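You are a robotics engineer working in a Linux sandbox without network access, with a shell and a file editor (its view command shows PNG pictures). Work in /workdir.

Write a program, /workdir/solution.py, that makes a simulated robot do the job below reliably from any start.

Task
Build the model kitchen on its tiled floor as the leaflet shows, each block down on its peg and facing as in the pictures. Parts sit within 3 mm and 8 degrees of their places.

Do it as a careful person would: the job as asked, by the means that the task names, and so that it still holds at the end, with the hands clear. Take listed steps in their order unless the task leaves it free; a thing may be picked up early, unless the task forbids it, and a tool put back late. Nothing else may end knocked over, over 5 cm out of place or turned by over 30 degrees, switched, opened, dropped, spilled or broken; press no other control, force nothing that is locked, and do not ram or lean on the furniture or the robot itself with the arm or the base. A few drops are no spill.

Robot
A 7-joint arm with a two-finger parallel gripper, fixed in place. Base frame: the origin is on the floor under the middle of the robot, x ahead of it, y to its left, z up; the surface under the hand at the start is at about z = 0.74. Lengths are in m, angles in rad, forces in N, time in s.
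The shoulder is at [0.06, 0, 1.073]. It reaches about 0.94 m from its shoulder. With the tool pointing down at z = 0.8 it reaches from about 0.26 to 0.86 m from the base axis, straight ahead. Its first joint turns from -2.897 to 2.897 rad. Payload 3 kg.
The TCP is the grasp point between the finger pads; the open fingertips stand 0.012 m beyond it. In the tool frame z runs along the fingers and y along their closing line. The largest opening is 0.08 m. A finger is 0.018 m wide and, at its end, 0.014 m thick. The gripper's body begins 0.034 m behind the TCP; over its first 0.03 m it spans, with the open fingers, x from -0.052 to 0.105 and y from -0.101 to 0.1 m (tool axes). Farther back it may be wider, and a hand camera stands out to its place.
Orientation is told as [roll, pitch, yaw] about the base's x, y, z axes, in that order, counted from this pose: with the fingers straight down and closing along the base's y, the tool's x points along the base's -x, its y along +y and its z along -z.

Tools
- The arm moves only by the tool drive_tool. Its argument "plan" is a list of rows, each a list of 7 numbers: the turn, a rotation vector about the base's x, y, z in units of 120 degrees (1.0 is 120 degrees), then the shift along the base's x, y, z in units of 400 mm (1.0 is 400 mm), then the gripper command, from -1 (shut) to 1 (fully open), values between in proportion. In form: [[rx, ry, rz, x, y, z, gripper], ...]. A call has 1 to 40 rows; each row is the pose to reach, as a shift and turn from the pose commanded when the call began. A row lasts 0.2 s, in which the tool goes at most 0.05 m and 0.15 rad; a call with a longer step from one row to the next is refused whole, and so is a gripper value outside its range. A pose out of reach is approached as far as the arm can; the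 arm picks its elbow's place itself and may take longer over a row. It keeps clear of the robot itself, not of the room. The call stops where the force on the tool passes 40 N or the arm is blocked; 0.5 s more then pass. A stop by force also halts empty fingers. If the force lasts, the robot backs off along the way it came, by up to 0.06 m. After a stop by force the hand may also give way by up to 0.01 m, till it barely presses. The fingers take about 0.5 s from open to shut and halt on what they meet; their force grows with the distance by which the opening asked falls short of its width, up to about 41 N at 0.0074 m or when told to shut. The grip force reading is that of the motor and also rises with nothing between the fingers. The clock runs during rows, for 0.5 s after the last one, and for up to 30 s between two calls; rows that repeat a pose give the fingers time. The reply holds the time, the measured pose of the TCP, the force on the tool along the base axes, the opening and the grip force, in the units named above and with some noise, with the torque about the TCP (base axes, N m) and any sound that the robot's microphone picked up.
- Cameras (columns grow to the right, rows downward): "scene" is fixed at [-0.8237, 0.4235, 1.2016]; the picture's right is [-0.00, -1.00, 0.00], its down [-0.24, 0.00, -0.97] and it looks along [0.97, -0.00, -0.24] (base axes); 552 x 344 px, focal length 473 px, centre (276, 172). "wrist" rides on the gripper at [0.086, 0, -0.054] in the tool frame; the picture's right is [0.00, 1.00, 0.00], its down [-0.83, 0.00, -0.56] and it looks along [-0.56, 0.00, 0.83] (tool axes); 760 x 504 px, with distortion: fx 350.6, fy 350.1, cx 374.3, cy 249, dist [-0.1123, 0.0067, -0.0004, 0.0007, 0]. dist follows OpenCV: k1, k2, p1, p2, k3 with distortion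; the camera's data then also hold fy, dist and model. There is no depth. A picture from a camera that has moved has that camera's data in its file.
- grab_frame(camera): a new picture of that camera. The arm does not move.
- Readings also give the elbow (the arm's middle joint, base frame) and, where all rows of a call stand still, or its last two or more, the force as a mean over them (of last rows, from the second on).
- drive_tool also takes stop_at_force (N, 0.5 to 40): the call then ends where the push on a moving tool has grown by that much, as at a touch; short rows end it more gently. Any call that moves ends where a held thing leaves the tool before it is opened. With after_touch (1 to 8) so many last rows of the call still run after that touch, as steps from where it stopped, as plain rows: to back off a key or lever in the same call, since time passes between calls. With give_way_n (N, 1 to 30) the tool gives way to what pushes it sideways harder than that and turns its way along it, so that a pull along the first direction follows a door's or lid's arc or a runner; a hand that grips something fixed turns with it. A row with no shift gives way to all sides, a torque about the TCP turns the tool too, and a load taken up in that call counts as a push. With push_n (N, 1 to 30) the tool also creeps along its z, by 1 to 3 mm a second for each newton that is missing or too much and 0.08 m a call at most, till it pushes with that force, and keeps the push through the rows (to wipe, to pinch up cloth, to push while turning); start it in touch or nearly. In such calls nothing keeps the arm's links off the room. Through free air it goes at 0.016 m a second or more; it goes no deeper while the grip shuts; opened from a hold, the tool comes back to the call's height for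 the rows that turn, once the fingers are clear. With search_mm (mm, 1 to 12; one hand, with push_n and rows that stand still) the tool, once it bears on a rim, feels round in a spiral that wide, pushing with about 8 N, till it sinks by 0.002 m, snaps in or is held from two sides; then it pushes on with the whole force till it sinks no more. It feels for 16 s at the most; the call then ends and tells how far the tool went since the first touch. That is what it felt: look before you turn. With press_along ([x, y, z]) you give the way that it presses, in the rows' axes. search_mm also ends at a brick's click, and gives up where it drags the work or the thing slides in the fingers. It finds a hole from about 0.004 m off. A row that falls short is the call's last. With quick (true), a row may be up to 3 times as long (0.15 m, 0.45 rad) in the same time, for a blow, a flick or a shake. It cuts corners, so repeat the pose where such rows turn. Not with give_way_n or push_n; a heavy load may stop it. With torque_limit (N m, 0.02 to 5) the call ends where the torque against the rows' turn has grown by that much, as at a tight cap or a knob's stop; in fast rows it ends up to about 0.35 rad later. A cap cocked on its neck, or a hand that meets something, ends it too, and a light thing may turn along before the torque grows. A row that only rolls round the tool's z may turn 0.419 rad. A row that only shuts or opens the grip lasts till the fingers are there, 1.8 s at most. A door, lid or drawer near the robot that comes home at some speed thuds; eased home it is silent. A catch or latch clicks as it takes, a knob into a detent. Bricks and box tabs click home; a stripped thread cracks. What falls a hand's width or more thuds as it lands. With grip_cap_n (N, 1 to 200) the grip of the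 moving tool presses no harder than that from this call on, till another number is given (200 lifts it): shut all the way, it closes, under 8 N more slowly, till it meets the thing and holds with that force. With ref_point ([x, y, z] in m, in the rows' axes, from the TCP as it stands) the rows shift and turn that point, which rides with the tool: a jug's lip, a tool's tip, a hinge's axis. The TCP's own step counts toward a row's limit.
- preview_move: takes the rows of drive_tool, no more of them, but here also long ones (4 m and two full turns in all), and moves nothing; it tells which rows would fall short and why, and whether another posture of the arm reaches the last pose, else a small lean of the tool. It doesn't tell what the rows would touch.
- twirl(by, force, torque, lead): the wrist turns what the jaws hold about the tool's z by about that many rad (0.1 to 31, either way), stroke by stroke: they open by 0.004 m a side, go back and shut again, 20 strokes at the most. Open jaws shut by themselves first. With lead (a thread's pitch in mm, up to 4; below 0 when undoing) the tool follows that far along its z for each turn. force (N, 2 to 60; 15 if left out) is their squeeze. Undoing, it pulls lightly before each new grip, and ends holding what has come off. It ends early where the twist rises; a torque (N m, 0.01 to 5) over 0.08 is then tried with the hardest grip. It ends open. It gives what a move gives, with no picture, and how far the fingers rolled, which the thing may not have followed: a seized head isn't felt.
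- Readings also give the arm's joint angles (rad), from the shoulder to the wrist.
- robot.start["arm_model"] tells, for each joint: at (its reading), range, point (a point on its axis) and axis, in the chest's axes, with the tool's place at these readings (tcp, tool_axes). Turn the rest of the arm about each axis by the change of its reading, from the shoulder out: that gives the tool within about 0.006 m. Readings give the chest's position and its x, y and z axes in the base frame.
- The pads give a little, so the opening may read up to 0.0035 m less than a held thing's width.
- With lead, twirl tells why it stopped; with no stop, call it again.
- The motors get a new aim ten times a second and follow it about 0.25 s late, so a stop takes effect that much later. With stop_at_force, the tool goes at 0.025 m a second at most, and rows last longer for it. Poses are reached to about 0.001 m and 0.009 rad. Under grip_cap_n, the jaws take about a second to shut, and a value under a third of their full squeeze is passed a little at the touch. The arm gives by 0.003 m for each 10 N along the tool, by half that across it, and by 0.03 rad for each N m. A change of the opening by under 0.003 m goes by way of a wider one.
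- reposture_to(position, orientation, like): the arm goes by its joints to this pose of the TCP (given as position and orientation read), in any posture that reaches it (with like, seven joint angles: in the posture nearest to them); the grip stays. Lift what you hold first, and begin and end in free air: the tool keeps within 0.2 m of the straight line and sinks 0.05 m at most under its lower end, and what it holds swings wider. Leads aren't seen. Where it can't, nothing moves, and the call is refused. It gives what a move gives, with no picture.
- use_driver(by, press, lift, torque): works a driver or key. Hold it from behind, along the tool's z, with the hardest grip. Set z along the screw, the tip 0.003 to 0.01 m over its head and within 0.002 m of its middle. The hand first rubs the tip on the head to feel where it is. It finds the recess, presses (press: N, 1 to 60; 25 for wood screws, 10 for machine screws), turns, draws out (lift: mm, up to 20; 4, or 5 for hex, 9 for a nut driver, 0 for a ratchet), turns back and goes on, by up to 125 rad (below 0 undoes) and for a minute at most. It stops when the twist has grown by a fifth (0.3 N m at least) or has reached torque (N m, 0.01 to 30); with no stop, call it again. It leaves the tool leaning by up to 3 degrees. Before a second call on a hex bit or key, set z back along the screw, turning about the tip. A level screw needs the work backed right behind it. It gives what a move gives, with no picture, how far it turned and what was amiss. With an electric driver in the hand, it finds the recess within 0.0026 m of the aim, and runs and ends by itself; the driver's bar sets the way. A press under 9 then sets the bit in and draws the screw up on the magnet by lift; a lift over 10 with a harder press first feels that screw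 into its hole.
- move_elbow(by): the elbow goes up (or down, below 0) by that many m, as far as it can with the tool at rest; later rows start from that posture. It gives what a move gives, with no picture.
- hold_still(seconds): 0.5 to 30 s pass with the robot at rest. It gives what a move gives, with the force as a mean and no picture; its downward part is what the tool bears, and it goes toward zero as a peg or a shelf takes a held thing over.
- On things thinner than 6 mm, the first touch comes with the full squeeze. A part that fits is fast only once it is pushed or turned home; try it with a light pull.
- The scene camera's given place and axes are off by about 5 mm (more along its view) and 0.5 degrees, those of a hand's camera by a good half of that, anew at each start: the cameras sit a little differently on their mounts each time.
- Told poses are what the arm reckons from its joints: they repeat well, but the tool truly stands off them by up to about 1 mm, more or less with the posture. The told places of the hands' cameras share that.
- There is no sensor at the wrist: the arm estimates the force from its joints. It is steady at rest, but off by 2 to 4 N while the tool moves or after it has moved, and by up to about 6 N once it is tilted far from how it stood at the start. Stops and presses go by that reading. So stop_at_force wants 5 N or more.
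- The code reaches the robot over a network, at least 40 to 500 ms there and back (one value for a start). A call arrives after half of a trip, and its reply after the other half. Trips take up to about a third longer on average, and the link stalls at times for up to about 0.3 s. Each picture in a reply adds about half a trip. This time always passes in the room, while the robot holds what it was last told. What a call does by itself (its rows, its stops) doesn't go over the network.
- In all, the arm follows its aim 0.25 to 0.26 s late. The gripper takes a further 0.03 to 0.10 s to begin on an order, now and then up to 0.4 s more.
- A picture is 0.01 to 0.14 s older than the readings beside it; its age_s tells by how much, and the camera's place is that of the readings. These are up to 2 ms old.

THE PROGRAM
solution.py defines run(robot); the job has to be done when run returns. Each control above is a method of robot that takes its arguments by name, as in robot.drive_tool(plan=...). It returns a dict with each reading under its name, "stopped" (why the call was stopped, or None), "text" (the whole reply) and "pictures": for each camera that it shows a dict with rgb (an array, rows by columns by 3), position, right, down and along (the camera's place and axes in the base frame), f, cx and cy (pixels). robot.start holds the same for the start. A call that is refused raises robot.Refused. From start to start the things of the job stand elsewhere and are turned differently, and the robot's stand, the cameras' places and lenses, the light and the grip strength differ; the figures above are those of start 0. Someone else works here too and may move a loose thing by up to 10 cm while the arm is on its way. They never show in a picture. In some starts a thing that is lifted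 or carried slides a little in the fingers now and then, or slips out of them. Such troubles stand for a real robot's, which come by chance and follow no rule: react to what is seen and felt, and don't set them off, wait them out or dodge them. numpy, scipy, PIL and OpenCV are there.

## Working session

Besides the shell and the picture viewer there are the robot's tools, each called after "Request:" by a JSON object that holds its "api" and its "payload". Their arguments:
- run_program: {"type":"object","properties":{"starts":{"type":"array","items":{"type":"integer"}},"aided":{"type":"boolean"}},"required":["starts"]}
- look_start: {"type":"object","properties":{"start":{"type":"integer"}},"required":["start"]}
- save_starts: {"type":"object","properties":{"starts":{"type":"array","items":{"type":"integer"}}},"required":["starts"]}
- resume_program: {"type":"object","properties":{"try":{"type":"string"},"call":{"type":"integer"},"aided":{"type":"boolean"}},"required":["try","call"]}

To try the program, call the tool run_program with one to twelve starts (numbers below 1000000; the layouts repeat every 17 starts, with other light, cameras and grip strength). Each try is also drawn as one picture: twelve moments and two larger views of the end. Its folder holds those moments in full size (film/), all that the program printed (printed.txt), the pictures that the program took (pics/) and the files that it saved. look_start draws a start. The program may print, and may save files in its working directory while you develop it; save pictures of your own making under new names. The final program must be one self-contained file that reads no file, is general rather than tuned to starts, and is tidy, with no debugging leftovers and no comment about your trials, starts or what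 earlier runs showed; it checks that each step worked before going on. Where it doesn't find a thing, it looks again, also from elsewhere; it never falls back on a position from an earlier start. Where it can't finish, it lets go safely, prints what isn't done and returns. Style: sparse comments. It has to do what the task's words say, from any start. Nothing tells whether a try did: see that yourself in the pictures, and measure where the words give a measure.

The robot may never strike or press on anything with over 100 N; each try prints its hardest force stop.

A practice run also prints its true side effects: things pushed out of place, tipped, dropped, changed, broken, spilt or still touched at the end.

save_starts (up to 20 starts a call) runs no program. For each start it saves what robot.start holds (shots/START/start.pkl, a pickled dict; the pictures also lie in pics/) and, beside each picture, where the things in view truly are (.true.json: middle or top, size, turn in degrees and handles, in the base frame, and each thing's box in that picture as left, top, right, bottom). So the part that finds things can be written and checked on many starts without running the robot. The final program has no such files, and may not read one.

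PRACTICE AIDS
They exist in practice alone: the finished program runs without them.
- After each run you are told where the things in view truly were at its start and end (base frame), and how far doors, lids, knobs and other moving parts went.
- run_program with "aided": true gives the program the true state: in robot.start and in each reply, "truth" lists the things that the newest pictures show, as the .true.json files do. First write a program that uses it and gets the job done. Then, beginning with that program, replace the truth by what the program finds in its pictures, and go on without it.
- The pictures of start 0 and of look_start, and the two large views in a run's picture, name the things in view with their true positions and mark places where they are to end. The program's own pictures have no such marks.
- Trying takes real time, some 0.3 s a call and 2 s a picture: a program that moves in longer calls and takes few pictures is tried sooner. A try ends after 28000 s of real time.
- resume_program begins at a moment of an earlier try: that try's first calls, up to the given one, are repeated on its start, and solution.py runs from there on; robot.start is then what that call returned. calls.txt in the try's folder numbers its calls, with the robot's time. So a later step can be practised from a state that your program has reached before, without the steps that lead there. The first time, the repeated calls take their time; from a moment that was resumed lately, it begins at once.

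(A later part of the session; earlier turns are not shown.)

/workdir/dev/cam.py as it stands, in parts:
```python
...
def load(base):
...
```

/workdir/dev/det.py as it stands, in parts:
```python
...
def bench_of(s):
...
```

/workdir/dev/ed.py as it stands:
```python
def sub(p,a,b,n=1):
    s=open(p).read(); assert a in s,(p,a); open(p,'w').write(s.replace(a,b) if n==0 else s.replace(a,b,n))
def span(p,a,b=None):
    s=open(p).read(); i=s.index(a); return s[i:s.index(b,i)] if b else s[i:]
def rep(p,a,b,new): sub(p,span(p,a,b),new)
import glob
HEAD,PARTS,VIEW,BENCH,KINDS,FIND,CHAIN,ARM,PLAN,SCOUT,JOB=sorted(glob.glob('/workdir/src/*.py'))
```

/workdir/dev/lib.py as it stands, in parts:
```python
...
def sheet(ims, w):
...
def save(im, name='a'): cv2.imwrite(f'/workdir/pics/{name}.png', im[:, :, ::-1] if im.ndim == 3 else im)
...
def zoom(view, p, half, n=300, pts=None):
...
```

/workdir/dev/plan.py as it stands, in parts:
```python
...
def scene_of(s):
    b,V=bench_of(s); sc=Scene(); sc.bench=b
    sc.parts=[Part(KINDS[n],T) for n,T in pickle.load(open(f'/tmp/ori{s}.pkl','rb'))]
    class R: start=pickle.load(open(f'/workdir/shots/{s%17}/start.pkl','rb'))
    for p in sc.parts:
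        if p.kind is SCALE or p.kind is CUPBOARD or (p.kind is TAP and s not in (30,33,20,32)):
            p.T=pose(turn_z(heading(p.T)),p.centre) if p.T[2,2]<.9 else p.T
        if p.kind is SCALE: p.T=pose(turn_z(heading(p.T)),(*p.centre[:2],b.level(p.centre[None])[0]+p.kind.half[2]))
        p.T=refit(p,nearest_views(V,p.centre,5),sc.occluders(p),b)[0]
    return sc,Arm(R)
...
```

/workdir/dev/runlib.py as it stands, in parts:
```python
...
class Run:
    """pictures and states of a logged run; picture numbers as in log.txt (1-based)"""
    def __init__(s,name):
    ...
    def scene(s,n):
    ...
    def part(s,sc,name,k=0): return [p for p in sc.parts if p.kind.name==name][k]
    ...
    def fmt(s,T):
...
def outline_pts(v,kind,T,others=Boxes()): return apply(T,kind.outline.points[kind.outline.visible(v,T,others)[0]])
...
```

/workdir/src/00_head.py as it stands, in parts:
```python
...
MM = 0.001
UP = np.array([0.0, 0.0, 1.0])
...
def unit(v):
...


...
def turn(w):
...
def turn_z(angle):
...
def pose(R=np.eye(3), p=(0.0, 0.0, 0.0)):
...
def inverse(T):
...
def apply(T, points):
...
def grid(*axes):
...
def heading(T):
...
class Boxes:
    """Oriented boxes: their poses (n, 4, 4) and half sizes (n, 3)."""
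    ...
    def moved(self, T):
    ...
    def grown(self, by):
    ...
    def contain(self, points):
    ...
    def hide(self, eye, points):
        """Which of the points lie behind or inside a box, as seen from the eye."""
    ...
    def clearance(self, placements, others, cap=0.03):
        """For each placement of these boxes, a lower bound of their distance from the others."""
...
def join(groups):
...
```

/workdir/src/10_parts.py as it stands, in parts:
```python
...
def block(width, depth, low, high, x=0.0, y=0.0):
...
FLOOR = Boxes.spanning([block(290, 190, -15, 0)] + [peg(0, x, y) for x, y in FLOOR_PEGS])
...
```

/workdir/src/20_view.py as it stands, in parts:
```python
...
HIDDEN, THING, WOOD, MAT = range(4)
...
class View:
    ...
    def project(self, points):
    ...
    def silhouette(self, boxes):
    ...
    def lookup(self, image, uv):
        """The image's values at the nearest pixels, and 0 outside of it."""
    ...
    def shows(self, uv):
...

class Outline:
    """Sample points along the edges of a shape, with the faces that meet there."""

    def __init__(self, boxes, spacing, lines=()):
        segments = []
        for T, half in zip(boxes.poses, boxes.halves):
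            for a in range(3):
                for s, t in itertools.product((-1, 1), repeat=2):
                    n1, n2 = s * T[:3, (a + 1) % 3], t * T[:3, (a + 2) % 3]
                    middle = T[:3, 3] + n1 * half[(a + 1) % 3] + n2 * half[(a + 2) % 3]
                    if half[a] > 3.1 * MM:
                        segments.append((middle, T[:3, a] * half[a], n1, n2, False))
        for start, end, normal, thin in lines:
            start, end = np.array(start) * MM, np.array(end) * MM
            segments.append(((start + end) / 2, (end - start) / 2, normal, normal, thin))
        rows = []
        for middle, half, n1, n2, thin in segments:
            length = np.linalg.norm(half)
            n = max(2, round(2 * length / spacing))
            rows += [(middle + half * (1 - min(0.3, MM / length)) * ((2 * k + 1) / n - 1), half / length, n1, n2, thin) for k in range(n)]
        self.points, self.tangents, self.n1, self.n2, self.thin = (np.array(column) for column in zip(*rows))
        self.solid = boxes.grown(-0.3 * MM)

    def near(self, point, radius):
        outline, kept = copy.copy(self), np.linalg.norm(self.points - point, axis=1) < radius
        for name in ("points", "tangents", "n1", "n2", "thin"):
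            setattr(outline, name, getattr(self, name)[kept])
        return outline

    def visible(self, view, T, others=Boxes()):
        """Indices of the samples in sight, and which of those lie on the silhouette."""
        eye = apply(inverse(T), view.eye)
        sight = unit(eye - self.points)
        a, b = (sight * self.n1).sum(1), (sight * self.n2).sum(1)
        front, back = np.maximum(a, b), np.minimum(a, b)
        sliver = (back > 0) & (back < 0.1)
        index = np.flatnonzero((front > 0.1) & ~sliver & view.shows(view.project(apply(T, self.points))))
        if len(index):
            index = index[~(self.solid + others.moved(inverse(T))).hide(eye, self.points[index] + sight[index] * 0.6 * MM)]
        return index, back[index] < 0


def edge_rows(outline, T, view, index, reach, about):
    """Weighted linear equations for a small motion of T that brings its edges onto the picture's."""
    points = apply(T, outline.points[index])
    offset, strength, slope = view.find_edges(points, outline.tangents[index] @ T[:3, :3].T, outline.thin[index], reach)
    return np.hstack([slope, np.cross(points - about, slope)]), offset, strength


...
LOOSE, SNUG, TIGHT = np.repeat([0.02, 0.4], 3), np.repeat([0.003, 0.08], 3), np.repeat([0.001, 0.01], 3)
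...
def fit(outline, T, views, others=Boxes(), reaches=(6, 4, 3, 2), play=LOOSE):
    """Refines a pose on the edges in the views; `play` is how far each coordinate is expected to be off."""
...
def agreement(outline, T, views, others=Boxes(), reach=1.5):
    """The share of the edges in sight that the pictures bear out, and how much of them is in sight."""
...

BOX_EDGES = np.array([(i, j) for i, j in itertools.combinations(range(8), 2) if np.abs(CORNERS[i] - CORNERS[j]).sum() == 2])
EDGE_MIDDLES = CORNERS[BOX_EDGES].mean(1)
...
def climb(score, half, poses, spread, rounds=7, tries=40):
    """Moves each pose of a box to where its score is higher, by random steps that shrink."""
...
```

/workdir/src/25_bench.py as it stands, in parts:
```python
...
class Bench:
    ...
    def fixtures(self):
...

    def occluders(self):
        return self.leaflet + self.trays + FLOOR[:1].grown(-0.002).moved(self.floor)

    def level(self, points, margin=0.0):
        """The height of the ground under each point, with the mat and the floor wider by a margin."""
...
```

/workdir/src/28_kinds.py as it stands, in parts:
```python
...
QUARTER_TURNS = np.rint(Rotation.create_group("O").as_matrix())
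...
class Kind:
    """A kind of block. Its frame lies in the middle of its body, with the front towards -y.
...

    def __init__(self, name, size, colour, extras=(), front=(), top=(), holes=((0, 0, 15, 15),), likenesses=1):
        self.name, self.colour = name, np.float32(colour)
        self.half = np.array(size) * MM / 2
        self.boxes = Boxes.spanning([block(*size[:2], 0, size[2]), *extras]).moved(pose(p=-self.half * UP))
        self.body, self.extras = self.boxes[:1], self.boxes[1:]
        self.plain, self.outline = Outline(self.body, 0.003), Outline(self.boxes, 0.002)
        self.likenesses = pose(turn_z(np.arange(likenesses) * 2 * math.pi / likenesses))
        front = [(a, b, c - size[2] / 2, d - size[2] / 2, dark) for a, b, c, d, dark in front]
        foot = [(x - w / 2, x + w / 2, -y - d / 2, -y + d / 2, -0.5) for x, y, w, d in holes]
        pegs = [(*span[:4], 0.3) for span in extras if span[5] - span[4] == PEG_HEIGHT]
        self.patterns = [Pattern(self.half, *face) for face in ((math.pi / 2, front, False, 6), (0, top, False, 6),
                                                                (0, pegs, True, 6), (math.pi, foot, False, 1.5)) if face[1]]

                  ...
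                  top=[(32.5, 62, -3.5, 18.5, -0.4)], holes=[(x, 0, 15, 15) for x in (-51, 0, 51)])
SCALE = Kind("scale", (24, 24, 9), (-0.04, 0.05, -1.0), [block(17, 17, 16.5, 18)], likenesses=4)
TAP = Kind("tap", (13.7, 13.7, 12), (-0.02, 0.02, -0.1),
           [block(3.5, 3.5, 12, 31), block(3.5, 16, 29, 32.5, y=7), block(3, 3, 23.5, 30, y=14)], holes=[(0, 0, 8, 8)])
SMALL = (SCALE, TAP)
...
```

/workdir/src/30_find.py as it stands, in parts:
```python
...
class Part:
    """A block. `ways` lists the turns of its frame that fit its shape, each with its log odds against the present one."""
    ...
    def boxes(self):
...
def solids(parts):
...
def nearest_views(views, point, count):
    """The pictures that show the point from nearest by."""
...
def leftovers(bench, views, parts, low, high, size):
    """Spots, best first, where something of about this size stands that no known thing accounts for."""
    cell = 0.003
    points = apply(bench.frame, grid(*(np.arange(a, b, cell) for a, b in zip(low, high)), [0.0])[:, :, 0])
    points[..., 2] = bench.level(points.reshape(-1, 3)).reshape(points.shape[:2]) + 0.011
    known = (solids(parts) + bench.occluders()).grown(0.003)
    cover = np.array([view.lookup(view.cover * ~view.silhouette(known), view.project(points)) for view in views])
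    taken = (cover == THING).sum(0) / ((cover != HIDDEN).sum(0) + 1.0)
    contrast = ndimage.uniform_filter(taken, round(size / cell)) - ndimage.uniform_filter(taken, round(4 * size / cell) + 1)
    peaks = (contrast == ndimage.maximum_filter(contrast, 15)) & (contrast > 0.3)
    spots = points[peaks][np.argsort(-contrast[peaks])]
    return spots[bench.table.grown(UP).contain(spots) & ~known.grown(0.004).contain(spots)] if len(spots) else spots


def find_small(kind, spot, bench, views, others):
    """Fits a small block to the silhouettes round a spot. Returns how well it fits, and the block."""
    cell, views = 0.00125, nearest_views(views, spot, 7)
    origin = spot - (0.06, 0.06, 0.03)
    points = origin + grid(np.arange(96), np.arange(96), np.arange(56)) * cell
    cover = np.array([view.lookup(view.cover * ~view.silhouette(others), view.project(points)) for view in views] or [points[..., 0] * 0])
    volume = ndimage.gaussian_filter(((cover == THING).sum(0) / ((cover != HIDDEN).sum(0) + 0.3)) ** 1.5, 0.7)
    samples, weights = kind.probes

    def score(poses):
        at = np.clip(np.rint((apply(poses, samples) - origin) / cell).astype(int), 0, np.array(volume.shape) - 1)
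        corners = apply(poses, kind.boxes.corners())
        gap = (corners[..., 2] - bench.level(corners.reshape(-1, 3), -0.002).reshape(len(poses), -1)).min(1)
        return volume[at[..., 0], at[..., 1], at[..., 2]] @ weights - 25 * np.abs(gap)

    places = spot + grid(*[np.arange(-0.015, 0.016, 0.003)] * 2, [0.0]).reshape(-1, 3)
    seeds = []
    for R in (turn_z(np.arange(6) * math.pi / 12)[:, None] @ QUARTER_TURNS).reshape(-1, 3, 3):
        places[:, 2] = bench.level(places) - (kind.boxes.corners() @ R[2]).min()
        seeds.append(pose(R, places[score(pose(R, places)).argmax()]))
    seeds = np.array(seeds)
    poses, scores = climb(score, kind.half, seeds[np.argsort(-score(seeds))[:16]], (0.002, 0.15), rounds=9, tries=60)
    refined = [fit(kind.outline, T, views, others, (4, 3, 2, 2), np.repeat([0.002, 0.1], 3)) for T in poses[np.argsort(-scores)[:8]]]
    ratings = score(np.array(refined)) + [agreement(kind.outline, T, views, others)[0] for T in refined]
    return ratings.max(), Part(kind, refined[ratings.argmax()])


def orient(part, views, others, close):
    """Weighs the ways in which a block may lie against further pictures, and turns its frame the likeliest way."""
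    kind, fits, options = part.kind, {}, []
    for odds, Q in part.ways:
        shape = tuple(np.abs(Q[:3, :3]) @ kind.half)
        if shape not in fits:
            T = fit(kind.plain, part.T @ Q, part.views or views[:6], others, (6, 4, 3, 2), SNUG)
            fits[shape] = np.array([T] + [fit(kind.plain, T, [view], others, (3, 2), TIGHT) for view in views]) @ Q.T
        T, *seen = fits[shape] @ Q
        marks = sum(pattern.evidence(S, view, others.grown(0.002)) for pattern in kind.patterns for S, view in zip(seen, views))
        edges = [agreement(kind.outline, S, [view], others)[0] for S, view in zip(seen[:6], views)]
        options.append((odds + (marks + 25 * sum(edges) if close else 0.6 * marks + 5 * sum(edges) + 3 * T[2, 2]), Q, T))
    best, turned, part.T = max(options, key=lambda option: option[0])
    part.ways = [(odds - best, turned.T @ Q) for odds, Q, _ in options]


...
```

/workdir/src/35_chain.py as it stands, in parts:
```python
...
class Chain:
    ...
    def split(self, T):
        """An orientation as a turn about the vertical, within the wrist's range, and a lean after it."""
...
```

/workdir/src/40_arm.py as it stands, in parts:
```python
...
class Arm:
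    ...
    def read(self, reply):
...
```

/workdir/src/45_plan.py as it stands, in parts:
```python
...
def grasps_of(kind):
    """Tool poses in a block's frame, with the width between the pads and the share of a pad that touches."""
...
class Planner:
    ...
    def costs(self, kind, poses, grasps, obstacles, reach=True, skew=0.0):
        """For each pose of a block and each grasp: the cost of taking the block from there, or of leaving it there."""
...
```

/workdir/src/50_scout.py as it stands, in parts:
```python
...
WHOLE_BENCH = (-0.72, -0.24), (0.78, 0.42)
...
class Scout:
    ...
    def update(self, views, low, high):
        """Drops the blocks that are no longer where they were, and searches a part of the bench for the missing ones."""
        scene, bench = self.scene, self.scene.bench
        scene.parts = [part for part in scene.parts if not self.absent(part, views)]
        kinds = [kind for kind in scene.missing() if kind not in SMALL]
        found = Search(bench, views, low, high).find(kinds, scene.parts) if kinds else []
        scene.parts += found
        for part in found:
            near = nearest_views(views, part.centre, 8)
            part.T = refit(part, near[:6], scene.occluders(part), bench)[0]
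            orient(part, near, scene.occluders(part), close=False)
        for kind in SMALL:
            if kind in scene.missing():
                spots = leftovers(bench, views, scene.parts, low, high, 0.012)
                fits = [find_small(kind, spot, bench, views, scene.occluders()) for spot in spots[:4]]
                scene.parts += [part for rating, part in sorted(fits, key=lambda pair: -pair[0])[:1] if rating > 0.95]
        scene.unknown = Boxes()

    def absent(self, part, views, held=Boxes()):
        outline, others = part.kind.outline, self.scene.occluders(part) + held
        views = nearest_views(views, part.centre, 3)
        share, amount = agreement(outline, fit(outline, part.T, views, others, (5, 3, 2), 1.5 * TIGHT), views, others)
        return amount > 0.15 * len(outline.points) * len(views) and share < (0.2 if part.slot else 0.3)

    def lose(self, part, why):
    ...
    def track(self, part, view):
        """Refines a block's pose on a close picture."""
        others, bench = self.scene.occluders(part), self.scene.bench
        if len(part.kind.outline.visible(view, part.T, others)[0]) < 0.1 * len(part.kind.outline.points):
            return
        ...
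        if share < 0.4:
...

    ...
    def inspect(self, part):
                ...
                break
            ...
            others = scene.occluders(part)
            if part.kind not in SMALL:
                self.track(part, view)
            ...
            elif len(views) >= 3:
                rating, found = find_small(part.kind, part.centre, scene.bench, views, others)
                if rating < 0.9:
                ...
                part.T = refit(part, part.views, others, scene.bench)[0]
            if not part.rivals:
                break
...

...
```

View /workdir/pics/a.png

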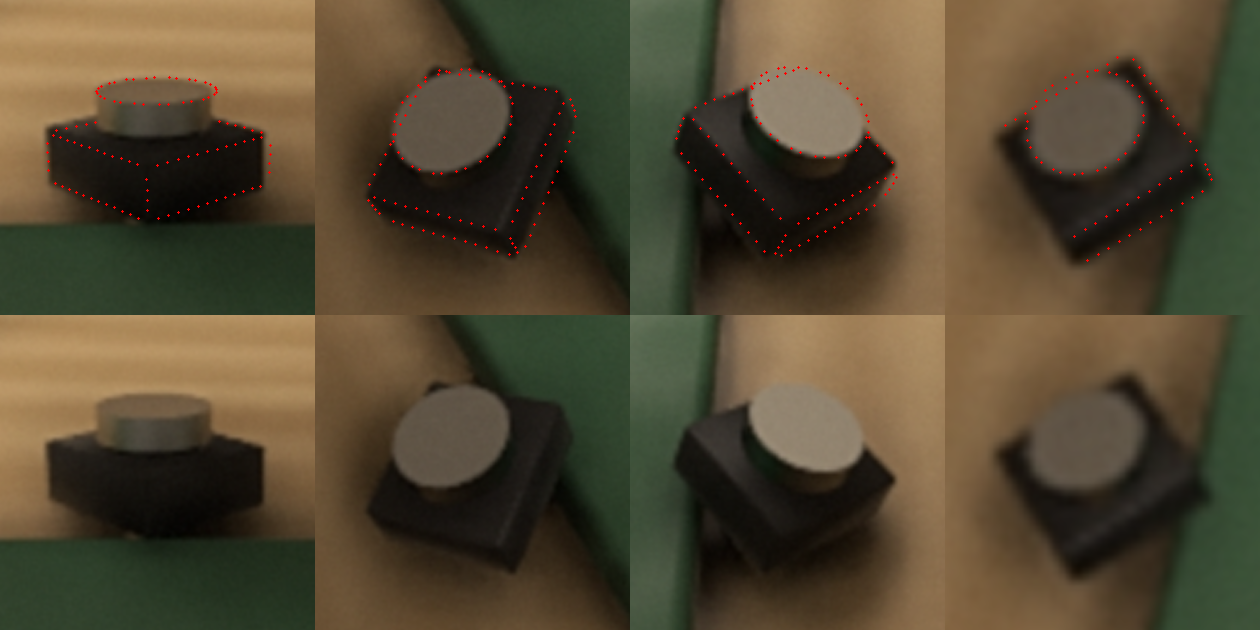

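```bash
cd /workdir && cat > /tmp/e.py <<'EOF'
exec(open('/workdir/dev/ed.py').read())
sub(VIEW,'''    def __init__(self, boxes, spacing, lines=()):
        segments = []''','''    def __init__(self, boxes, spacing, lines=(), edgeless=Boxes()):
        segments = []''')
sub(VIEW,"self.solid = boxes.grown(-0.3 * MM)","self.solid = (boxes + edgeless).grown(-0.3 * MM)")
sub(KINDS,"holes=((0, 0, 15, 15),), likenesses=1):","holes=((0, 0, 15, 15),), likenesses=1, disc=None):")
sub(KINDS,'''        self.likenesses = pose(''','''        if disc:
            rim = [(disc * math.cos(a), disc * math.sin(a), extras[0][5] - size[2] / 2) for a in np.linspace(0, 2 * math.pi, 17)]
            self.outline = Outline(self.body, 0.002, [(a, b, UP, False) for a, b in zip(rim, rim[1:])], self.extras)
        self.likenesses = pose(''')
sub(KINDS,'Kind("scale", (24, 24, 9), (-0.04, 0.05, -1.0), [block(17, 17, 16.5, 18)], likenesses=4)','Kind("scale", (24, 24, 10), (-0.04, 0.05, -1.0), [block(15, 15, 10, 16)], likenesses=4, disc=9.2)')
sub(BENCH,'''    def occluders(self):
        return self.leaflet + self.trays + FLOOR[:1].grown(-0.002).moved(self.floor)
''','''    def backdrop(self):
        """The fixtures that are neither wood nor mat."""
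        return self.leaflet + self.trays + FLOOR[:1].grown(-0.002).moved(self.floor)

    def occluders(self):
        return self.backdrop() + self.mat.grown(-0.001)
''')
sub(FIND,"known = (solids(parts) + bench.occluders()).grown(0.003)","known = (solids(parts) + bench.backdrop()).grown(0.003)")
rep(FIND,"def find_small(","def orient(",'''def find_small(kind, spot, bench, views, parts):
    """Fits a small block to the silhouettes and edges round a spot. Returns how well it fits, and the block."""
    cell, views, others = 0.00125, nearest_views(views, spot, 7), bench.occluders() + solids(parts)
    origin = spot - (0.06, 0.06, 0.03)
    points = origin + grid(np.arange(96), np.arange(96), np.arange(56)).reshape(-1, 3) * cell
    taken, shown = np.zeros((2, len(points)))
    for view in views:
        cover = view.lookup(view.cover * ~view.silhouette(bench.backdrop() + solids(parts)), view.project(points))
        cover[bench.mat.hide(view.eye, points) & ~bench.mat.contain(points)] = HIDDEN
        taken, shown = taken + (cover == THING), shown + (cover != HIDDEN)
    volume = ndimage.gaussian_filter((taken / (shown + 0.3)).reshape(96, 96, 56) ** 1.5, 0.7)
    samples, weights = kind.probes

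    def score(poses):
        at = np.clip(np.rint((apply(poses, samples) - origin) / cell).astype(int), 0, np.array(volume.shape) - 1)
        corners = apply(poses, kind.boxes.corners())
        gap = (corners[..., 2] - bench.level(corners.reshape(-1, 3), -0.002).reshape(len(poses), -1)).min(1)
        return volume[at[..., 0], at[..., 1], at[..., 2]] @ weights - 25 * np.abs(gap) + 0.05 * poses[:, 2, 2]

    places = spot + grid(*[np.arange(-0.015, 0.016, 0.003)] * 2, [0.0]).reshape(-1, 3)
    seeds = []
    for R in (turn_z(np.arange(6) * math.pi / 12)[:, None] @ QUARTER_TURNS).reshape(-1, 3, 3):
        places[:, 2] = bench.level(places) - (kind.boxes.corners() @ R[2]).min()
        seeds.append(pose(R, places[score(pose(R, places)).argmax()]))
    seeds = np.array(seeds)[np.argsort(-score(np.array(seeds)))]
    seeds = np.concatenate([seeds[seeds[:, 2, 2] > 0.5][:8], seeds[seeds[:, 2, 2] < 0.5][:12]])
    poses, scores = climb(score, kind.half, seeds, (0.002, 0.15), rounds=9, tries=60)
    chosen = np.r_[np.argsort(-scores[:8])[:5], 8 + np.argsort(-scores[8:])[:6]]
    refined = [fit(kind.outline, T, views, others, (6, 4, 3, 2, 2), np.repeat([0.003, 0.15], 3)) for T in poses[chosen]]
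    ratings = score(np.array(refined)) + [agreement(kind.outline, T, views, others)[0] for T in refined]
    return ratings.max(), Part(kind, refined[ratings.argmax()])


''')
sub(SCOUT,"find_small(kind, spot, bench, views, scene.occluders())","find_small(kind, spot, bench, views, scene.parts)")
sub(SCOUT,"find_small(part.kind, part.centre, scene.bench, views, others)","find_small(part.kind, part.centre, scene.bench, views, [other for other in scene.parts if other is not part])")
EOF
python3 /tmp/e.py
cat > dev/small.py <<'EOF'
exec(open('dev/det.py').read().split("if __name__")[0])
for s in map(int,sys.argv[1:]):
    b,V=bench_of(s); parts=[Part(KINDS[n],T) for n,T in pickle.load(open(f'/tmp/ori{s}.pkl','rb')) if KINDS[n] not in SMALL]; o=[]; ims=[]
    for kind in SMALL:
        spots=leftovers(b,V,parts,*WHOLE_BENCH,.012)
        fits=sorted([find_small(kind,sp,b,V,parts) for sp in spots[:4]],key=lambda p:-p[0]); p=fits[0][1]; parts.append(p)
        L=inverse(b.frame)@p.T
        o.append(f"{kind.name} {' '.join('%.2f'%f[0] for f in fits)} {np.round(L[:3,3]*1000)} t{math.degrees(math.acos(L[2,2])):.0f}")
        v=nearest_views(V,p.centre,2)
        ims+=[zoom(w,p.centre,.03,105,apply(p.T,kind.outline.points[kind.outline.visible(w,p.T)[0]])[::3] if k else None) for w,k in ((v[0],0),(v[0],1),(v[1],0))]
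    print(s,' | '.join(o),flush=True)
    pickle.dump([(p.kind.name,p.T) for p in parts],open(f'/tmp/ori{s}.pkl','wb')); pickle.dump(ims,open(f'/tmp/ims{s}.pkl','wb'))
EOF
cat dev/all.sh; ls /tmp/ori*.pkl | wc -l; time dev/all.sh dev/small.py
cat > /tmp/a.py <<'EOF'
exec(open('/workdir/dev/lib.py').read())
save(sheet(sum([pickle.load(open(f'/tmp/ims{s}.pkl','rb')) for s in range(17,34)],[]),12))
EOF
python3 /tmp/a.py
```

```text
#!/bin/bash
cd /workdir; (python3 $1 17 19 21 23 25 27 29 31 33 > /tmp/o1 2>&1 &  python3 $1 18 20 22 24 26 28 30 32 >/tmp/o2 2>&1; wait); sort -s -n -k1,1 /tmp/o1 /tmp/o2
17
17 scale 1.48 0.83 0.74 0.73 [276. 172.   1.] t18 | tap 1.28 0.90 0.88 0.85 [413.  26.   6.] t0
18 scale 1.56 0.82 0.77 0.76 [431. 132.   5.] t1 | tap 1.33 0.93 0.90 0.90 [442.  63.   6.] t4
19 scale 1.58 0.88 0.83 0.25 [ 67. 143.   6.] t2 | tap 1.25 1.03 0.78 0.62 [438.  12.   6.] t1
20 scale 1.36 0.76 0.74 0.70 [462.  75.   1.] t22 | tap 1.17 0.88 0.84 [477.  20.  -3.] t88
21 scale 1.45 0.89 0.78 0.74 [266. 174.   0.] t18 | tap 1.27 0.96 0.87 0.60 [223.  67.   6.] t4
22 scale 1.53 0.79 0.66 0.53 [ 96. 172.  -5.] t2 | tap 1.25 0.84 0.84 0.80 [468. -59.  -4.] t2
23 scale 1.52 0.75 0.73 0.58 [233.  66.   6.] t2 | tap 1.29 0.79 0.71 0.51 [373.  81.   6.] t2
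24 scale 1.61 0.85 0.82 0.58 [119. 131.   6.] t1 | tap 1.35 0.87 0.76 0.73 [ -21. -158.    6.] t2
25 scale 1.47 0.95 0.79 0.78 [  64. -181.   -5.] t1 | tap 1.26 1.00 0.91 0.76 [471.  96.  -4.] t3
26 scale 1.53 0.92 0.87 [198.  89.   5.] t1 | tap 1.18 0.88 [463.  30.  -4.] t6
27 scale 1.57 0.97 0.77 0.77 [376. -10.   5.] t1 | tap 1.12 0.91 0.90 0.80 [364. 182.  -1.] t16
28 scale 1.36 0.94 0.86 0.77 [ 323. -166.    4.] t15 | tap 1.27 0.96 0.95 0.94 [ 436. -109.    6.] t3
29 scale 1.57 0.89 0.85 0.80 [188. -92.   6.] t1 | tap 1.25 0.96 0.66 0.29 [  76. -175.   -5.] t1
30 scale 1.48 0.72 0.70 0.69 [284. -80.   5.] t2 | tap 1.06 0.86 0.77 [470. 105.  -4.] t87
31 scale 1.57 0.82 0.81 0.76 [362. 190.  -5.] t1 | tap 1.34 0.94 0.89 0.84 [ 223. -124.    5.] t2
32 scale 1.57 0.79 0.72 0.67 [283. 117.   5.] t1 | tap 1.19 0.88 0.85 0.83 [478. 110.  -4.] t7
33 scale 1.53 1.15 0.70 0.68 [230.  56.   6.] t0 | tap 1.21 0.93 0.87 0.82 [249. 176.  -2.] t93
real	2m32.662s
user	4m13.468s
sys	0m15.412s
```

View /workdir/pics/a.png

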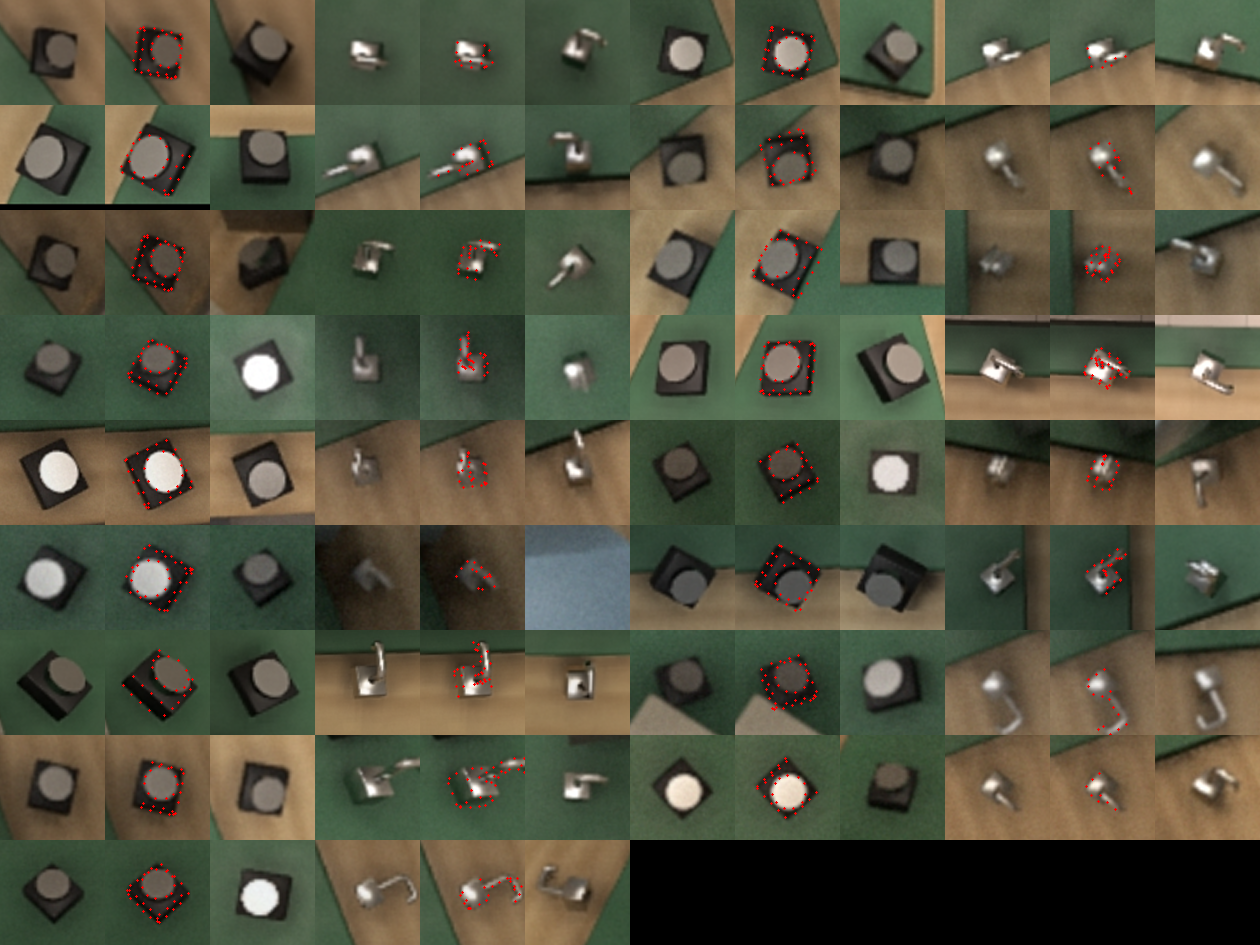

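```bash
cd /workdir; awk '/inspect <tap/{f=1} f' runs/013_start0/log.txt | grep -e ' pic ' -e inspect -e take -e 'put ' | head -24 | cut -c1-40 | tr '\n' ';'
cat > /tmp/a.py <<'EOF'
exec(open('/workdir/dev/runlib.py').read())
R=Run('013_start0'); sc=R.scene(140); p=R.part(sc,'tap')
ns=(126,127,128,134,135,136,137,138,139,140)
V=[R.view(n) for n in ns]
T=fit(TAP.outline,p.T,V,sc.occluders(p),(5,3,2),SNUG); print(R.fmt(T),[round(agreement(TAP.outline,T,[v])[0],2) for v in V])
c=apply(T,np.array([0,.003,.01]))
ims=[]
for k in (0,5): ims+=[zoom(v,c,.024,252) for v in V[k:k+5]]+[zoom(v,c,.024,252,outline_pts(v,TAP,T)) for v in V[k:k+5]]
save(sheet(ims,5))
EOF
python3 /tmp/a.py
```

```text
# inspect <tap (412.6,67.3,-9.0 y-25.5 t;  472 pic 126;  474 pic 127;  477 pic 128;# !! inspect the tap is not where it was;  482 pic 129;  484 pic 130;  486 pic 131;  488 pic 132;  490 pic 133;# inspect <tap (412.0,67.2,-9.0 y-25.4 t;  492 pic 134;  494 pic 135;  497 pic 136;  499 pic 137;  502 pic 138;  504 pic 139;# take <tap (411.9,67.2,-8.7 y-32.0 t0.0;  506 pic 140;  512 pic 141;# put (16.5,-65.0,68.0 y0.0 t0.0) slot;  514 pic 142;  522 pic 143;# inspect <scale (277.6,215.8,-13.3 y-13;(411.9,67.1,-8.5 y-29.7 t0.9) [np.float64(0.53), np.float64(0.54), np.float64(0.57), np.float64(0.59), np.float64(0.56), np.float64(0.61), np.float64(0.63), np.float64(0.49), np.float64(0.67), np.float64(0.66)]
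```

View /workdir/pics/a.png

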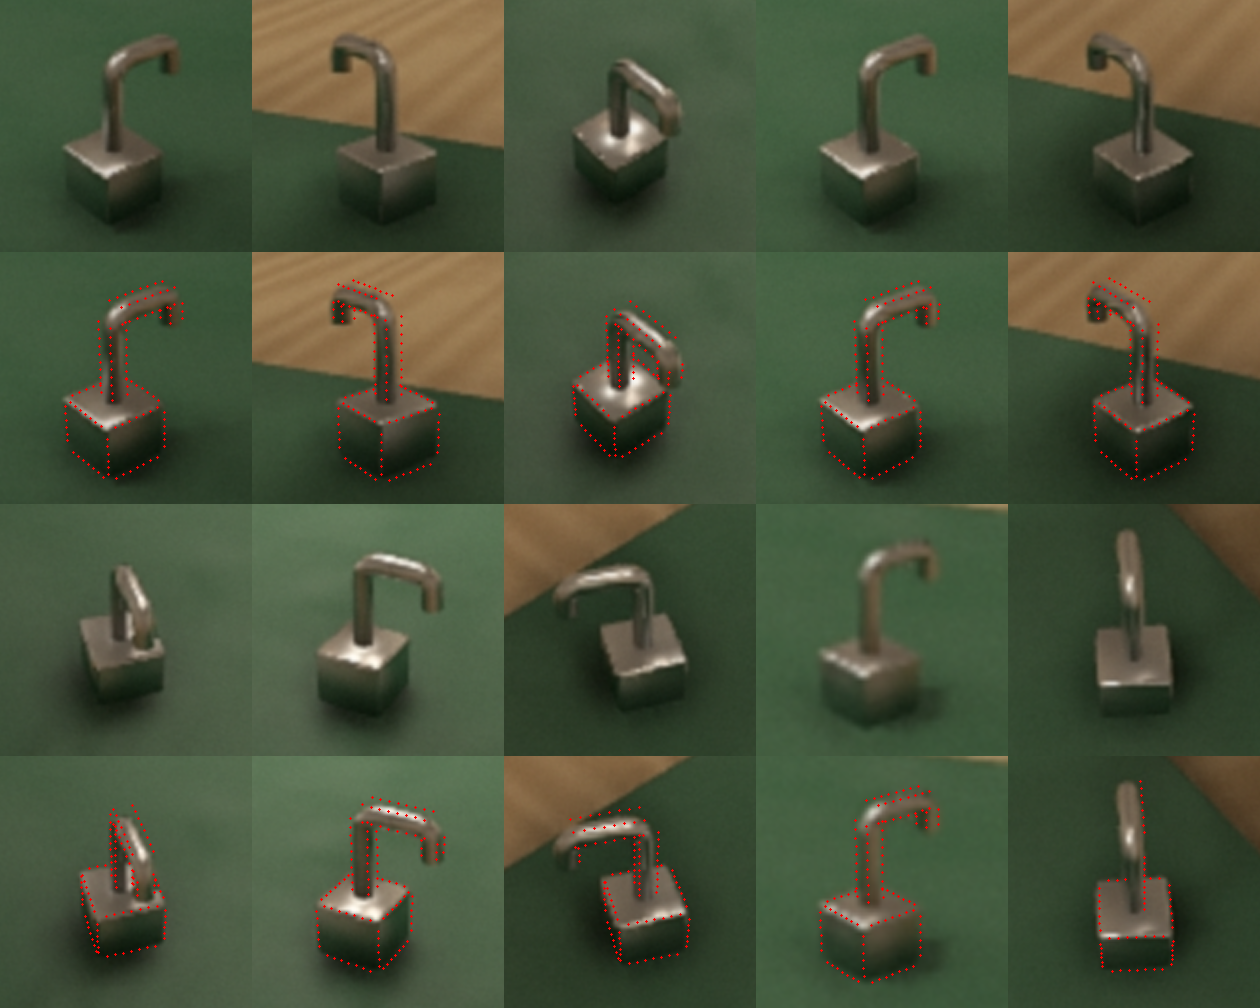

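```bash
cd /workdir && cat > /tmp/e.py <<'EOF'
exec(open('/workdir/dev/ed.py').read())
rep(VIEW,"class Outline:","def edge_rows(",'''class Outline:
    """Sample points along the edges of a shape, with the faces that meet there. Round things show only their silhouettes."""

    def __init__(self, boxes, spacing, lines=(), tubes=(), core=Boxes()):
        segments = []
        for T, half in zip(boxes.poses, boxes.halves):
            for a in range(3):
                for s, t in itertools.product((-1, 1), repeat=2):
                    n1, n2 = s * T[:3, (a + 1) % 3], t * T[:3, (a + 2) % 3]
                    middle = T[:3, 3] + n1 * half[(a + 1) % 3] + n2 * half[(a + 2) % 3]
                    if half[a] > 3.1 * MM:
                        segments.append((middle, T[:3, a] * half[a], n1, n2, False, False))
        for start, end, normal, thin in lines:
            segments.append((np.add(start, end) * MM / 2, np.subtract(end, start) * MM / 2, normal, normal, thin, False))
        for start, end, radius in tubes:
            middle, half = np.add(start, end) * MM / 2, np.subtract(end, start) * MM / 2
            normals = turn(np.outer(np.arange(25) * math.pi / 12, unit(half))) @ (1, 0, 0)
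            segments += [(middle + radius * MM * normals[k], half, normals[k - 1], normals[k + 1], False, True) for k in range(1, 24, 2)]
        rows = []
        for middle, half, *traits in segments:
            length = np.linalg.norm(half)
            n = max(2, round(2 * length / spacing))
            rows += [(middle + half * (1 - min(0.3, MM / length)) * ((2 * k + 1) / n - 1), half / length, *traits) for k in range(n)]
        self.points, self.tangents, self.n1, self.n2, self.thin, self.smooth = (np.array(column) for column in zip(*rows))
        self.solid, self.size = (boxes + core).grown(-0.3 * MM), len(rows) - 0.75 * self.smooth.sum()

    def near(self, point, radius):
        outline, kept = copy.copy(self), np.linalg.norm(self.points - point, axis=1) < radius
        for name in ("points", "tangents", "n1", "n2", "thin", "smooth"):
            setattr(outline, name, getattr(self, name)[kept])
        return outline

    def visible(self, view, T, others=Boxes()):
        """Indices of the samples in sight, and which of those lie on the silhouette."""
        eye = apply(inverse(T), view.eye)
        sight = unit(eye - self.points)
        a, b = (sight * self.n1).sum(1), (sight * self.n2).sum(1)
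        front, back = np.maximum(a, b), np.minimum(a, b)
        facing = np.where(self.smooth, front * back < 0, (front > 0.1) & (np.abs(back - 0.05) > 0.05))
        index = np.flatnonzero(facing & view.shows(view.project(apply(T, self.points))))
        if len(index):
            index = index[~(self.solid + others.moved(inverse(T))).hide(eye, self.points[index] + sight[index] * 0.6 * MM)]
        return index, back[index] < 0


''')
sub(SCOUT,"0.15 * len(outline.points)","0.15 * outline.size")
sub(SCOUT,"0.1 * len(part.kind.outline.points)","0.1 * part.kind.outline.size")
sub(KINDS,"likenesses=1, disc=None):","likenesses=1, tubes=()):")
rep(KINDS,"        if disc:","        self.likenesses",'''        if tubes:
            tubes = [(np.subtract(a, self.half * UP / MM), np.subtract(b, self.half * UP / MM), r) for a, b, r in tubes]
            circle = turn_z(np.linspace(0, 2 * math.pi, 17))[:, 0]
            rims = [(b + r * u, b + r * v, UP, False) for _, b, r in tubes if r > 5 for u, v in zip(circle, circle[1:])]
            self.outline = Outline(self.body, 0.0015, rims, tubes, self.extras.grown(-0.6 * MM))
''')
sub(KINDS,"likenesses=4, disc=9.2)","likenesses=4, tubes=[((0, 0, 10), (0, 0, 16), 9.2)])")
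EOF
python3 /tmp/e.py
cat > /tmp/a.py <<'EOF'
exec(open('/workdir/dev/runlib.py').read())
R=Run('013_start0'); sc=R.scene(140); p=R.part(sc,'tap')
ns=(126,127,128,134,135,136,137,138,139,140)
V=[R.view(n) for n in ns]
def mk(x):
    w,h,r,y0,z1,y2,z2,y3,z3,y4,z4,z5=x
    P=[(0,y0,h),(0,y0,z1),(0,y2,z2),(0,y3,z3),(0,y4,z4),(0,y4,z5)]
    return Kind('tap',(w,w,h),(0,0,0),[block(3,3,h,28)],tubes=[(a,b,r) for a,b in zip(P,P[1:])])
x=np.array([13.7,12,1.6,0,26.5,3,30,12,30,14.5,27.5,24.]); T=fit(TAP.outline,p.T,V,Boxes(),(5,3,2),SNUG)
def f(x,T):
    K=mk(x); T=fit(K.outline,T,V,Boxes(),(2,2),SNUG); return np.mean([agreement(K.outline,fit(K.outline,T,[v],Boxes(),(2,),TIGHT*.5),[v],reach=1.0)[0] for v in V]),T
b,T=f(x,T); print(b)
for st in (.7,.5,.3):
  for i in range(len(x)-1):
    for s in (1,-1):
        y=x.copy(); y[i]+=s*st*(.3 if i==2 else 1); c,U=f(y,T)
        if c>b: b,T,x=c,U,y; break
  print(round(b,3),x)
K=mk(x); c=apply(T,np.array([0,.003,.01])); ims=[]
for k in (0,5): ims+=[zoom(v,c,.024,252,outline_pts(v,K,T)) for v in V[k:k+5]]
save(sheet(ims,5))
EOF
python3 /tmp/a.py
```

```text
0.6129349929027531
0.669 [13.7  11.3   1.81  0.   26.5   3.   29.3  12.   30.   14.5  28.2  24.  ]
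0.673 [13.7  11.3   1.81  0.   27.    3.   28.8  12.   30.   14.5  28.2  24.  ]
0.674 [13.7  11.3   1.81  0.   27.    3.   28.8  12.   30.   14.2  27.9  24.  ]
```

View /workdir/pics/a.png

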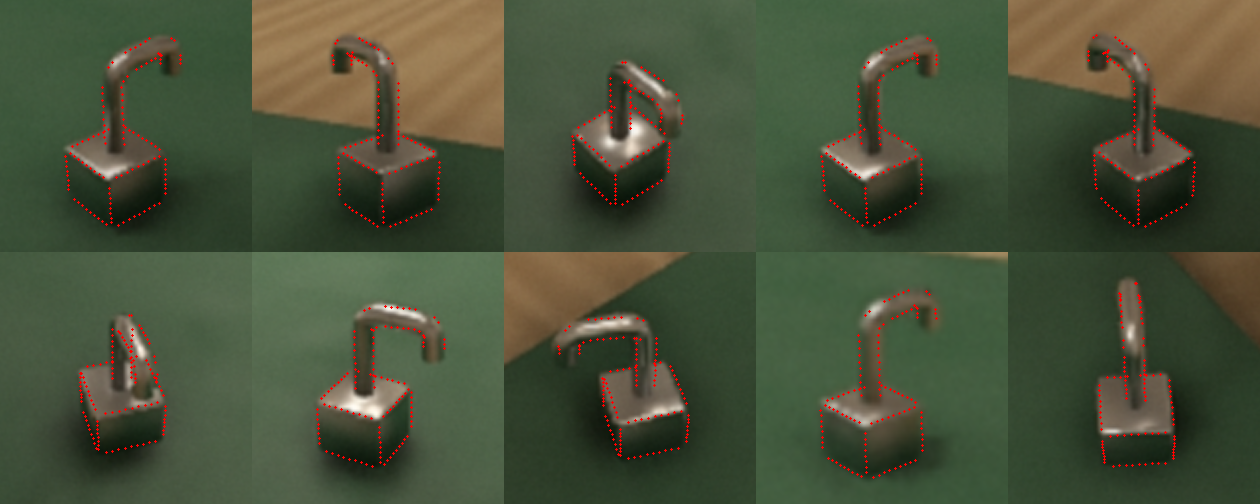

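```bash
cd /workdir && cat > /tmp/e.py <<'EOF'
exec(open('/workdir/dev/ed.py').read())
rep(KINDS,'TAP = Kind("tap"','SMALL = ','''SPOUT = [(0, 0, 11.5), (0, 0, 27), (0, 3, 29.3), (0, 12, 30), (0, 14.3, 28), (0, 14.3, 23.5)]
TAP = Kind("tap", (13.7, 13.7, 11.5), (-0.02, 0.02, -0.1), [block(3.5, 3.5, 11.5, 30), block(3.5, 15, 28, 31.5, y=7.5), block(3, 3, 23.5, 30, y=14.3)],
           holes=[(0, 0, 8, 8)], tubes=[(a, b, 1.8) for a, b in zip(SPOUT, SPOUT[1:])])
''')
sub(BENCH,"return self.backdrop() + self.mat.grown(-0.001)","return self.backdrop() + (self.mat + self.table).grown(-0.001)")
sub(FIND,'''        options.append((odds + (marks''','''        odds += 2500 * min(kind.extras.clearance(T[None], others, 0.0)[0] + 0.0015, 0) * close
        options.append((odds + (marks''')
sub(FIND,'''def orient(''','''def refind_small(part, bench, views, parts):
    """A small block's pose by its edges in close pictures, and their agreement."""
    outline, others = part.kind.outline, bench.occluders() + solids(parts)
    guesses = [find_small(part.kind, part.centre, bench, views, parts)[1].T]
    guesses += [pose(R @ T[:3, :3], T[:3, 3]) for T in (part.T, guesses[0]) for R in turn_z(np.arange(12) * math.pi / 6)]
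    fits = [fit(outline, T, views, others, (8, 5, 3, 2, 2), np.repeat([0.003, 0.2], 3)) for T in guesses]
    return max(((T, agreement(outline, T, views, others)[0]) for T in fits), key=lambda pair: pair[1])


def orient(''')
rep(SCOUT,"            if part.kind not in SMALL:","            if not part.rivals:",'''            if part.kind not in SMALL or len(views) > 3:
                self.track(part, view)
                orient(part, [view], others, close=True)
            elif len(views) == 3:
                part.T, share = refind_small(part, scene.bench, views, [other for other in scene.parts if other is not part])
                if share < 0.35:
                    self.lose(part, "is not where it was")
                part.ways, part.views = Part(part.kind, part.T).ways, list(views)
                orient(part, views, others, close=True)
            else:
                continue
''')
EOF
python3 /tmp/e.py
cat > /tmp/a.py <<'EOF'
exec(open('/workdir/dev/runlib.py').read())
for run,name,nss in (('013_start0','tap',((126,127,128),(134,135,136))),('013_start0','scale',((144,145,146),(152,153,154))),('013_start5','scale',((25,26,27),))):
  R=Run(run)
  for ns in nss:
    sc=R.scene(ns[0]); p=R.part(sc,name); V=[R.view(n) for n in ns]; t=time.time(); T0=p.T
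    p.T,sh=refind_small(p,sc.bench,V,[q for q in sc.parts if q is not p]); p.ways=Part(p.kind,p.T).ways; p.views=V; T1=p.T
    orient(p,V,sc.occluders(p),True); print(name,R.fmt(T0),R.fmt(T1),round(sh,2),R.fmt(p.T),np.round(sorted(-o for o,Q in p.ways)[:7],1),len(p.rivals),round(time.time()-t,1))
EOF
python3 /tmp/a.py
```

```text
tap (412.6,67.3,-9.0 y-25.5 t1.5) (411.8,67.0,-8.2 y-28.6 t1.3) 0.67 (411.9,67.0,-8.3 y-28.3 t1.4) [-0.  10.1 10.4 10.6 28.  28.  28.2] 0 1.9
tap (412.0,67.2,-9.0 y-25.4 t2.0) (411.9,67.2,-8.4 y-28.9 t3.0) 0.69 (412.0,67.3,-8.5 y-29.5 t2.3) [-0.  10.5 11.9 12.  28.1 28.6 28.7] 0 2.0
scale (277.6,215.8,-13.3 y-130.0 t93.6) (273.8,213.4,-13.5 y-45.4 t20.4) 0.61 (274.1,213.3,-13.4 y135.0 t19.0) [-0.   0.   0.   0.   5.9  5.9  6.1] 4 1.9
scale (273.7,213.9,-13.1 y-138.9 t170.7) (274.1,213.0,-13.8 y-139.3 t162.2) 0.53 (274.1,213.1,-13.8 y-45.8 t17.9) [-0.   0.   0.   0.   3.3  3.3  3.8] 4 1.9
scale (94.6,212.4,-21.4 y176.1 t2.0) (95.9,212.4,-19.2 y175.6 t1.6) 0.59 (95.7,212.4,-19.3 y-5.5 t2.2) [-0.   0.   0.   0.  14.  14.  14.2] 0 1.7
```

```bash
cd /workdir && cat > /tmp/e.py <<'EOF'
exec(open('/workdir/dev/ed.py').read())
sub(VIEW,'''BOX_EDGES = ''','''def support(outline, T, views, others):
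    """Like the agreement, but higher for a pose that accounts for more edges."""
    share, amount = agreement(outline, T, views, others)
    return 1.6 * (share - 0.3) * amount / outline.size


BOX_EDGES = ''')
sub(FIND,"edges = [agreement(kind.outline, S, [view], others)[0] for","edges = [support(kind.outline, S, [view], others) for")
sub(FIND,'''    fits = [fit(outline, T, views, others, (8, 5, 3, 2, 2), np.repeat([0.003, 0.2], 3)) for T in guesses]
    return max(((T, agreement(outline, T, views, others)[0]) for T in fits), key=lambda pair: pair[1])''','''    fits = [fit(outline, T, views, others, (8, 5, 3, 2, 2), np.repeat([0.003, 0.2], 3)) for T in guesses]
    T = max(fits, key=lambda T: support(outline, T, views, others))
    return T, agreement(outline, T, views, others)[0]''')
EOF
python3 /tmp/e.py; python3 /tmp/a.py
sed -i '/if p.kind is SCALE: p.T=pose/d; s/if p.kind is SCALE or p.kind is CUPBOARD or (p.kind is TAP and s not in (30,33,20,32)):/if p.kind is CUPBOARD:/' dev/plan.py
cat > /tmp/a.py <<'EOF'
exec(open('dev/plan.py').read().split("if __name__=='__main__'")[0])
for s in map(int,sys.argv[1:]):
    sc,arm=scene_of(s); P=Planner(arm,sc); o=[]
    for p in sc.parts:
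        g=grasps_of(p.kind); fx=sc.bench.fixtures()
        c=P.costs(p.kind,p.T[None],g,fx).min()
        if c>3.5: o.append(f"{p.kind.name} r{np.linalg.norm((p.centre-arm.chain.shoulder)[:2]):.3f} t{math.degrees(math.acos(min(1,p.T[2,2]))):.0f} c{c:.1f} noreach {P.costs(p.kind,p.T[None],g,fx,False).min():.1f} sunk {p.kind.boxes.clearance(p.T[None],fx)[0]*1000:.1f};")
    print(s,*o,flush=True)
EOF
time dev/all.sh /tmp/a.py
```

```text
tap (412.6,67.3,-9.0 y-25.5 t1.5) (411.8,67.0,-8.2 y-28.6 t1.3) 0.67 (411.9,67.0,-8.3 y-28.3 t1.4) [-0.  10.  10.4 10.4 30.1 30.5 31.1] 0 2.0
tap (412.0,67.2,-9.0 y-25.4 t2.0) (411.9,67.2,-8.4 y-28.9 t3.0) 0.69 (412.0,67.3,-8.5 y-29.5 t2.3) [-0.   9.7 11.  11.2 27.7 27.9 28.2] 0 1.7
scale (277.6,215.8,-13.3 y-130.0 t93.6) (273.8,213.4,-13.5 y-45.4 t20.4) 0.61 (274.1,213.3,-13.4 y135.0 t19.0) [-0.   0.   0.   0.   8.4  8.4  8.6] 4 1.9
scale (273.7,213.9,-13.1 y-138.9 t170.7) (274.1,213.0,-13.8 y-139.3 t162.2) 0.53 (274.1,213.1,-13.8 y-45.8 t17.9) [-0.   0.   0.   0.   5.8  5.8  6.3] 4 1.9
scale (94.6,212.4,-21.4 y176.1 t2.0) (95.9,212.4,-19.2 y175.6 t1.6) 0.59 (95.7,212.4,-19.3 y-5.5 t2.2) [-0.   0.   0.   0.  14.3 14.3 14.5] 0 1.9
17
18 scale r0.880 t0 cinf noreach 0.6 sunk 0.1;
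19 island top r0.675 t0 cinf noreach inf sunk -0.5;
20
21
22
23
24 island top r0.667 t0 cinf noreach inf sunk 0.1;
25 island top r0.614 t0 cinf noreach inf sunk 0.5;
26
27 tap r0.850 t0 cinf noreach inf sunk -0.1;
28 island top r0.864 t11 cinf noreach 1.1 sunk -0.3;
29
30
31 island top r0.719 t0 cinf noreach inf sunk 0.4;
32
33
real	2m33.044s
user	4m42.497s
sys	0m1.125s
```

```bash
cd /workdir && cat > /tmp/a.py <<'EOF'
exec(open('dev/plan.py').read().split("if __name__=='__main__'")[0])
ims=[]
for s,name in ((19,'island top'),(24,'island top'),(25,'island top'),(31,'island top'),(28,'island top'),(27,'tap'),(18,'scale')):
    sc,arm=scene_of(s); b,V=bench_of(s); p=[p for p in sc.parts if p.kind.name==name][0]; L=inverse(b.frame)@p.T
    print(s,np.round(L[:3,3]*1000),round(math.degrees(heading(L))),np.round(p.centre-arm.chain.shoulder,3))
    pickle.dump((b.__dict__,[(q.kind.name,q.T) for q in sc.parts]),open(f'/tmp/sc{s}.pkl','wb')) if 0 else 0
    v=nearest_views(V,p.centre,3)
    ims+=[zoom(w,p.centre,.12 if name=='island top' else .06,315) for w in v[:2 if s in (27,) else 1]]
save(sheet(ims,4))
EOF
python3 /tmp/a.py
```

```text
19 [-74. 139.   5.] -4 [ 0.675  0.001 -0.318]
24 [ -1. 118.   6.] 0 [ 0.523  0.414 -0.317]
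25 [ -1. 117.   6.] 0 [ 0.453  0.415 -0.317]
31 [-75. 136.   6.] 5 [ 0.461  0.552 -0.317]
28 [-303.  183.    1.] 1 [ 0.281  0.817 -0.322]
27 [362. 182.  -4.] -68 [ 0.825  0.205 -0.327]
18 [430. 132.   5.] -123 [ 0.869  0.141 -0.319]
```

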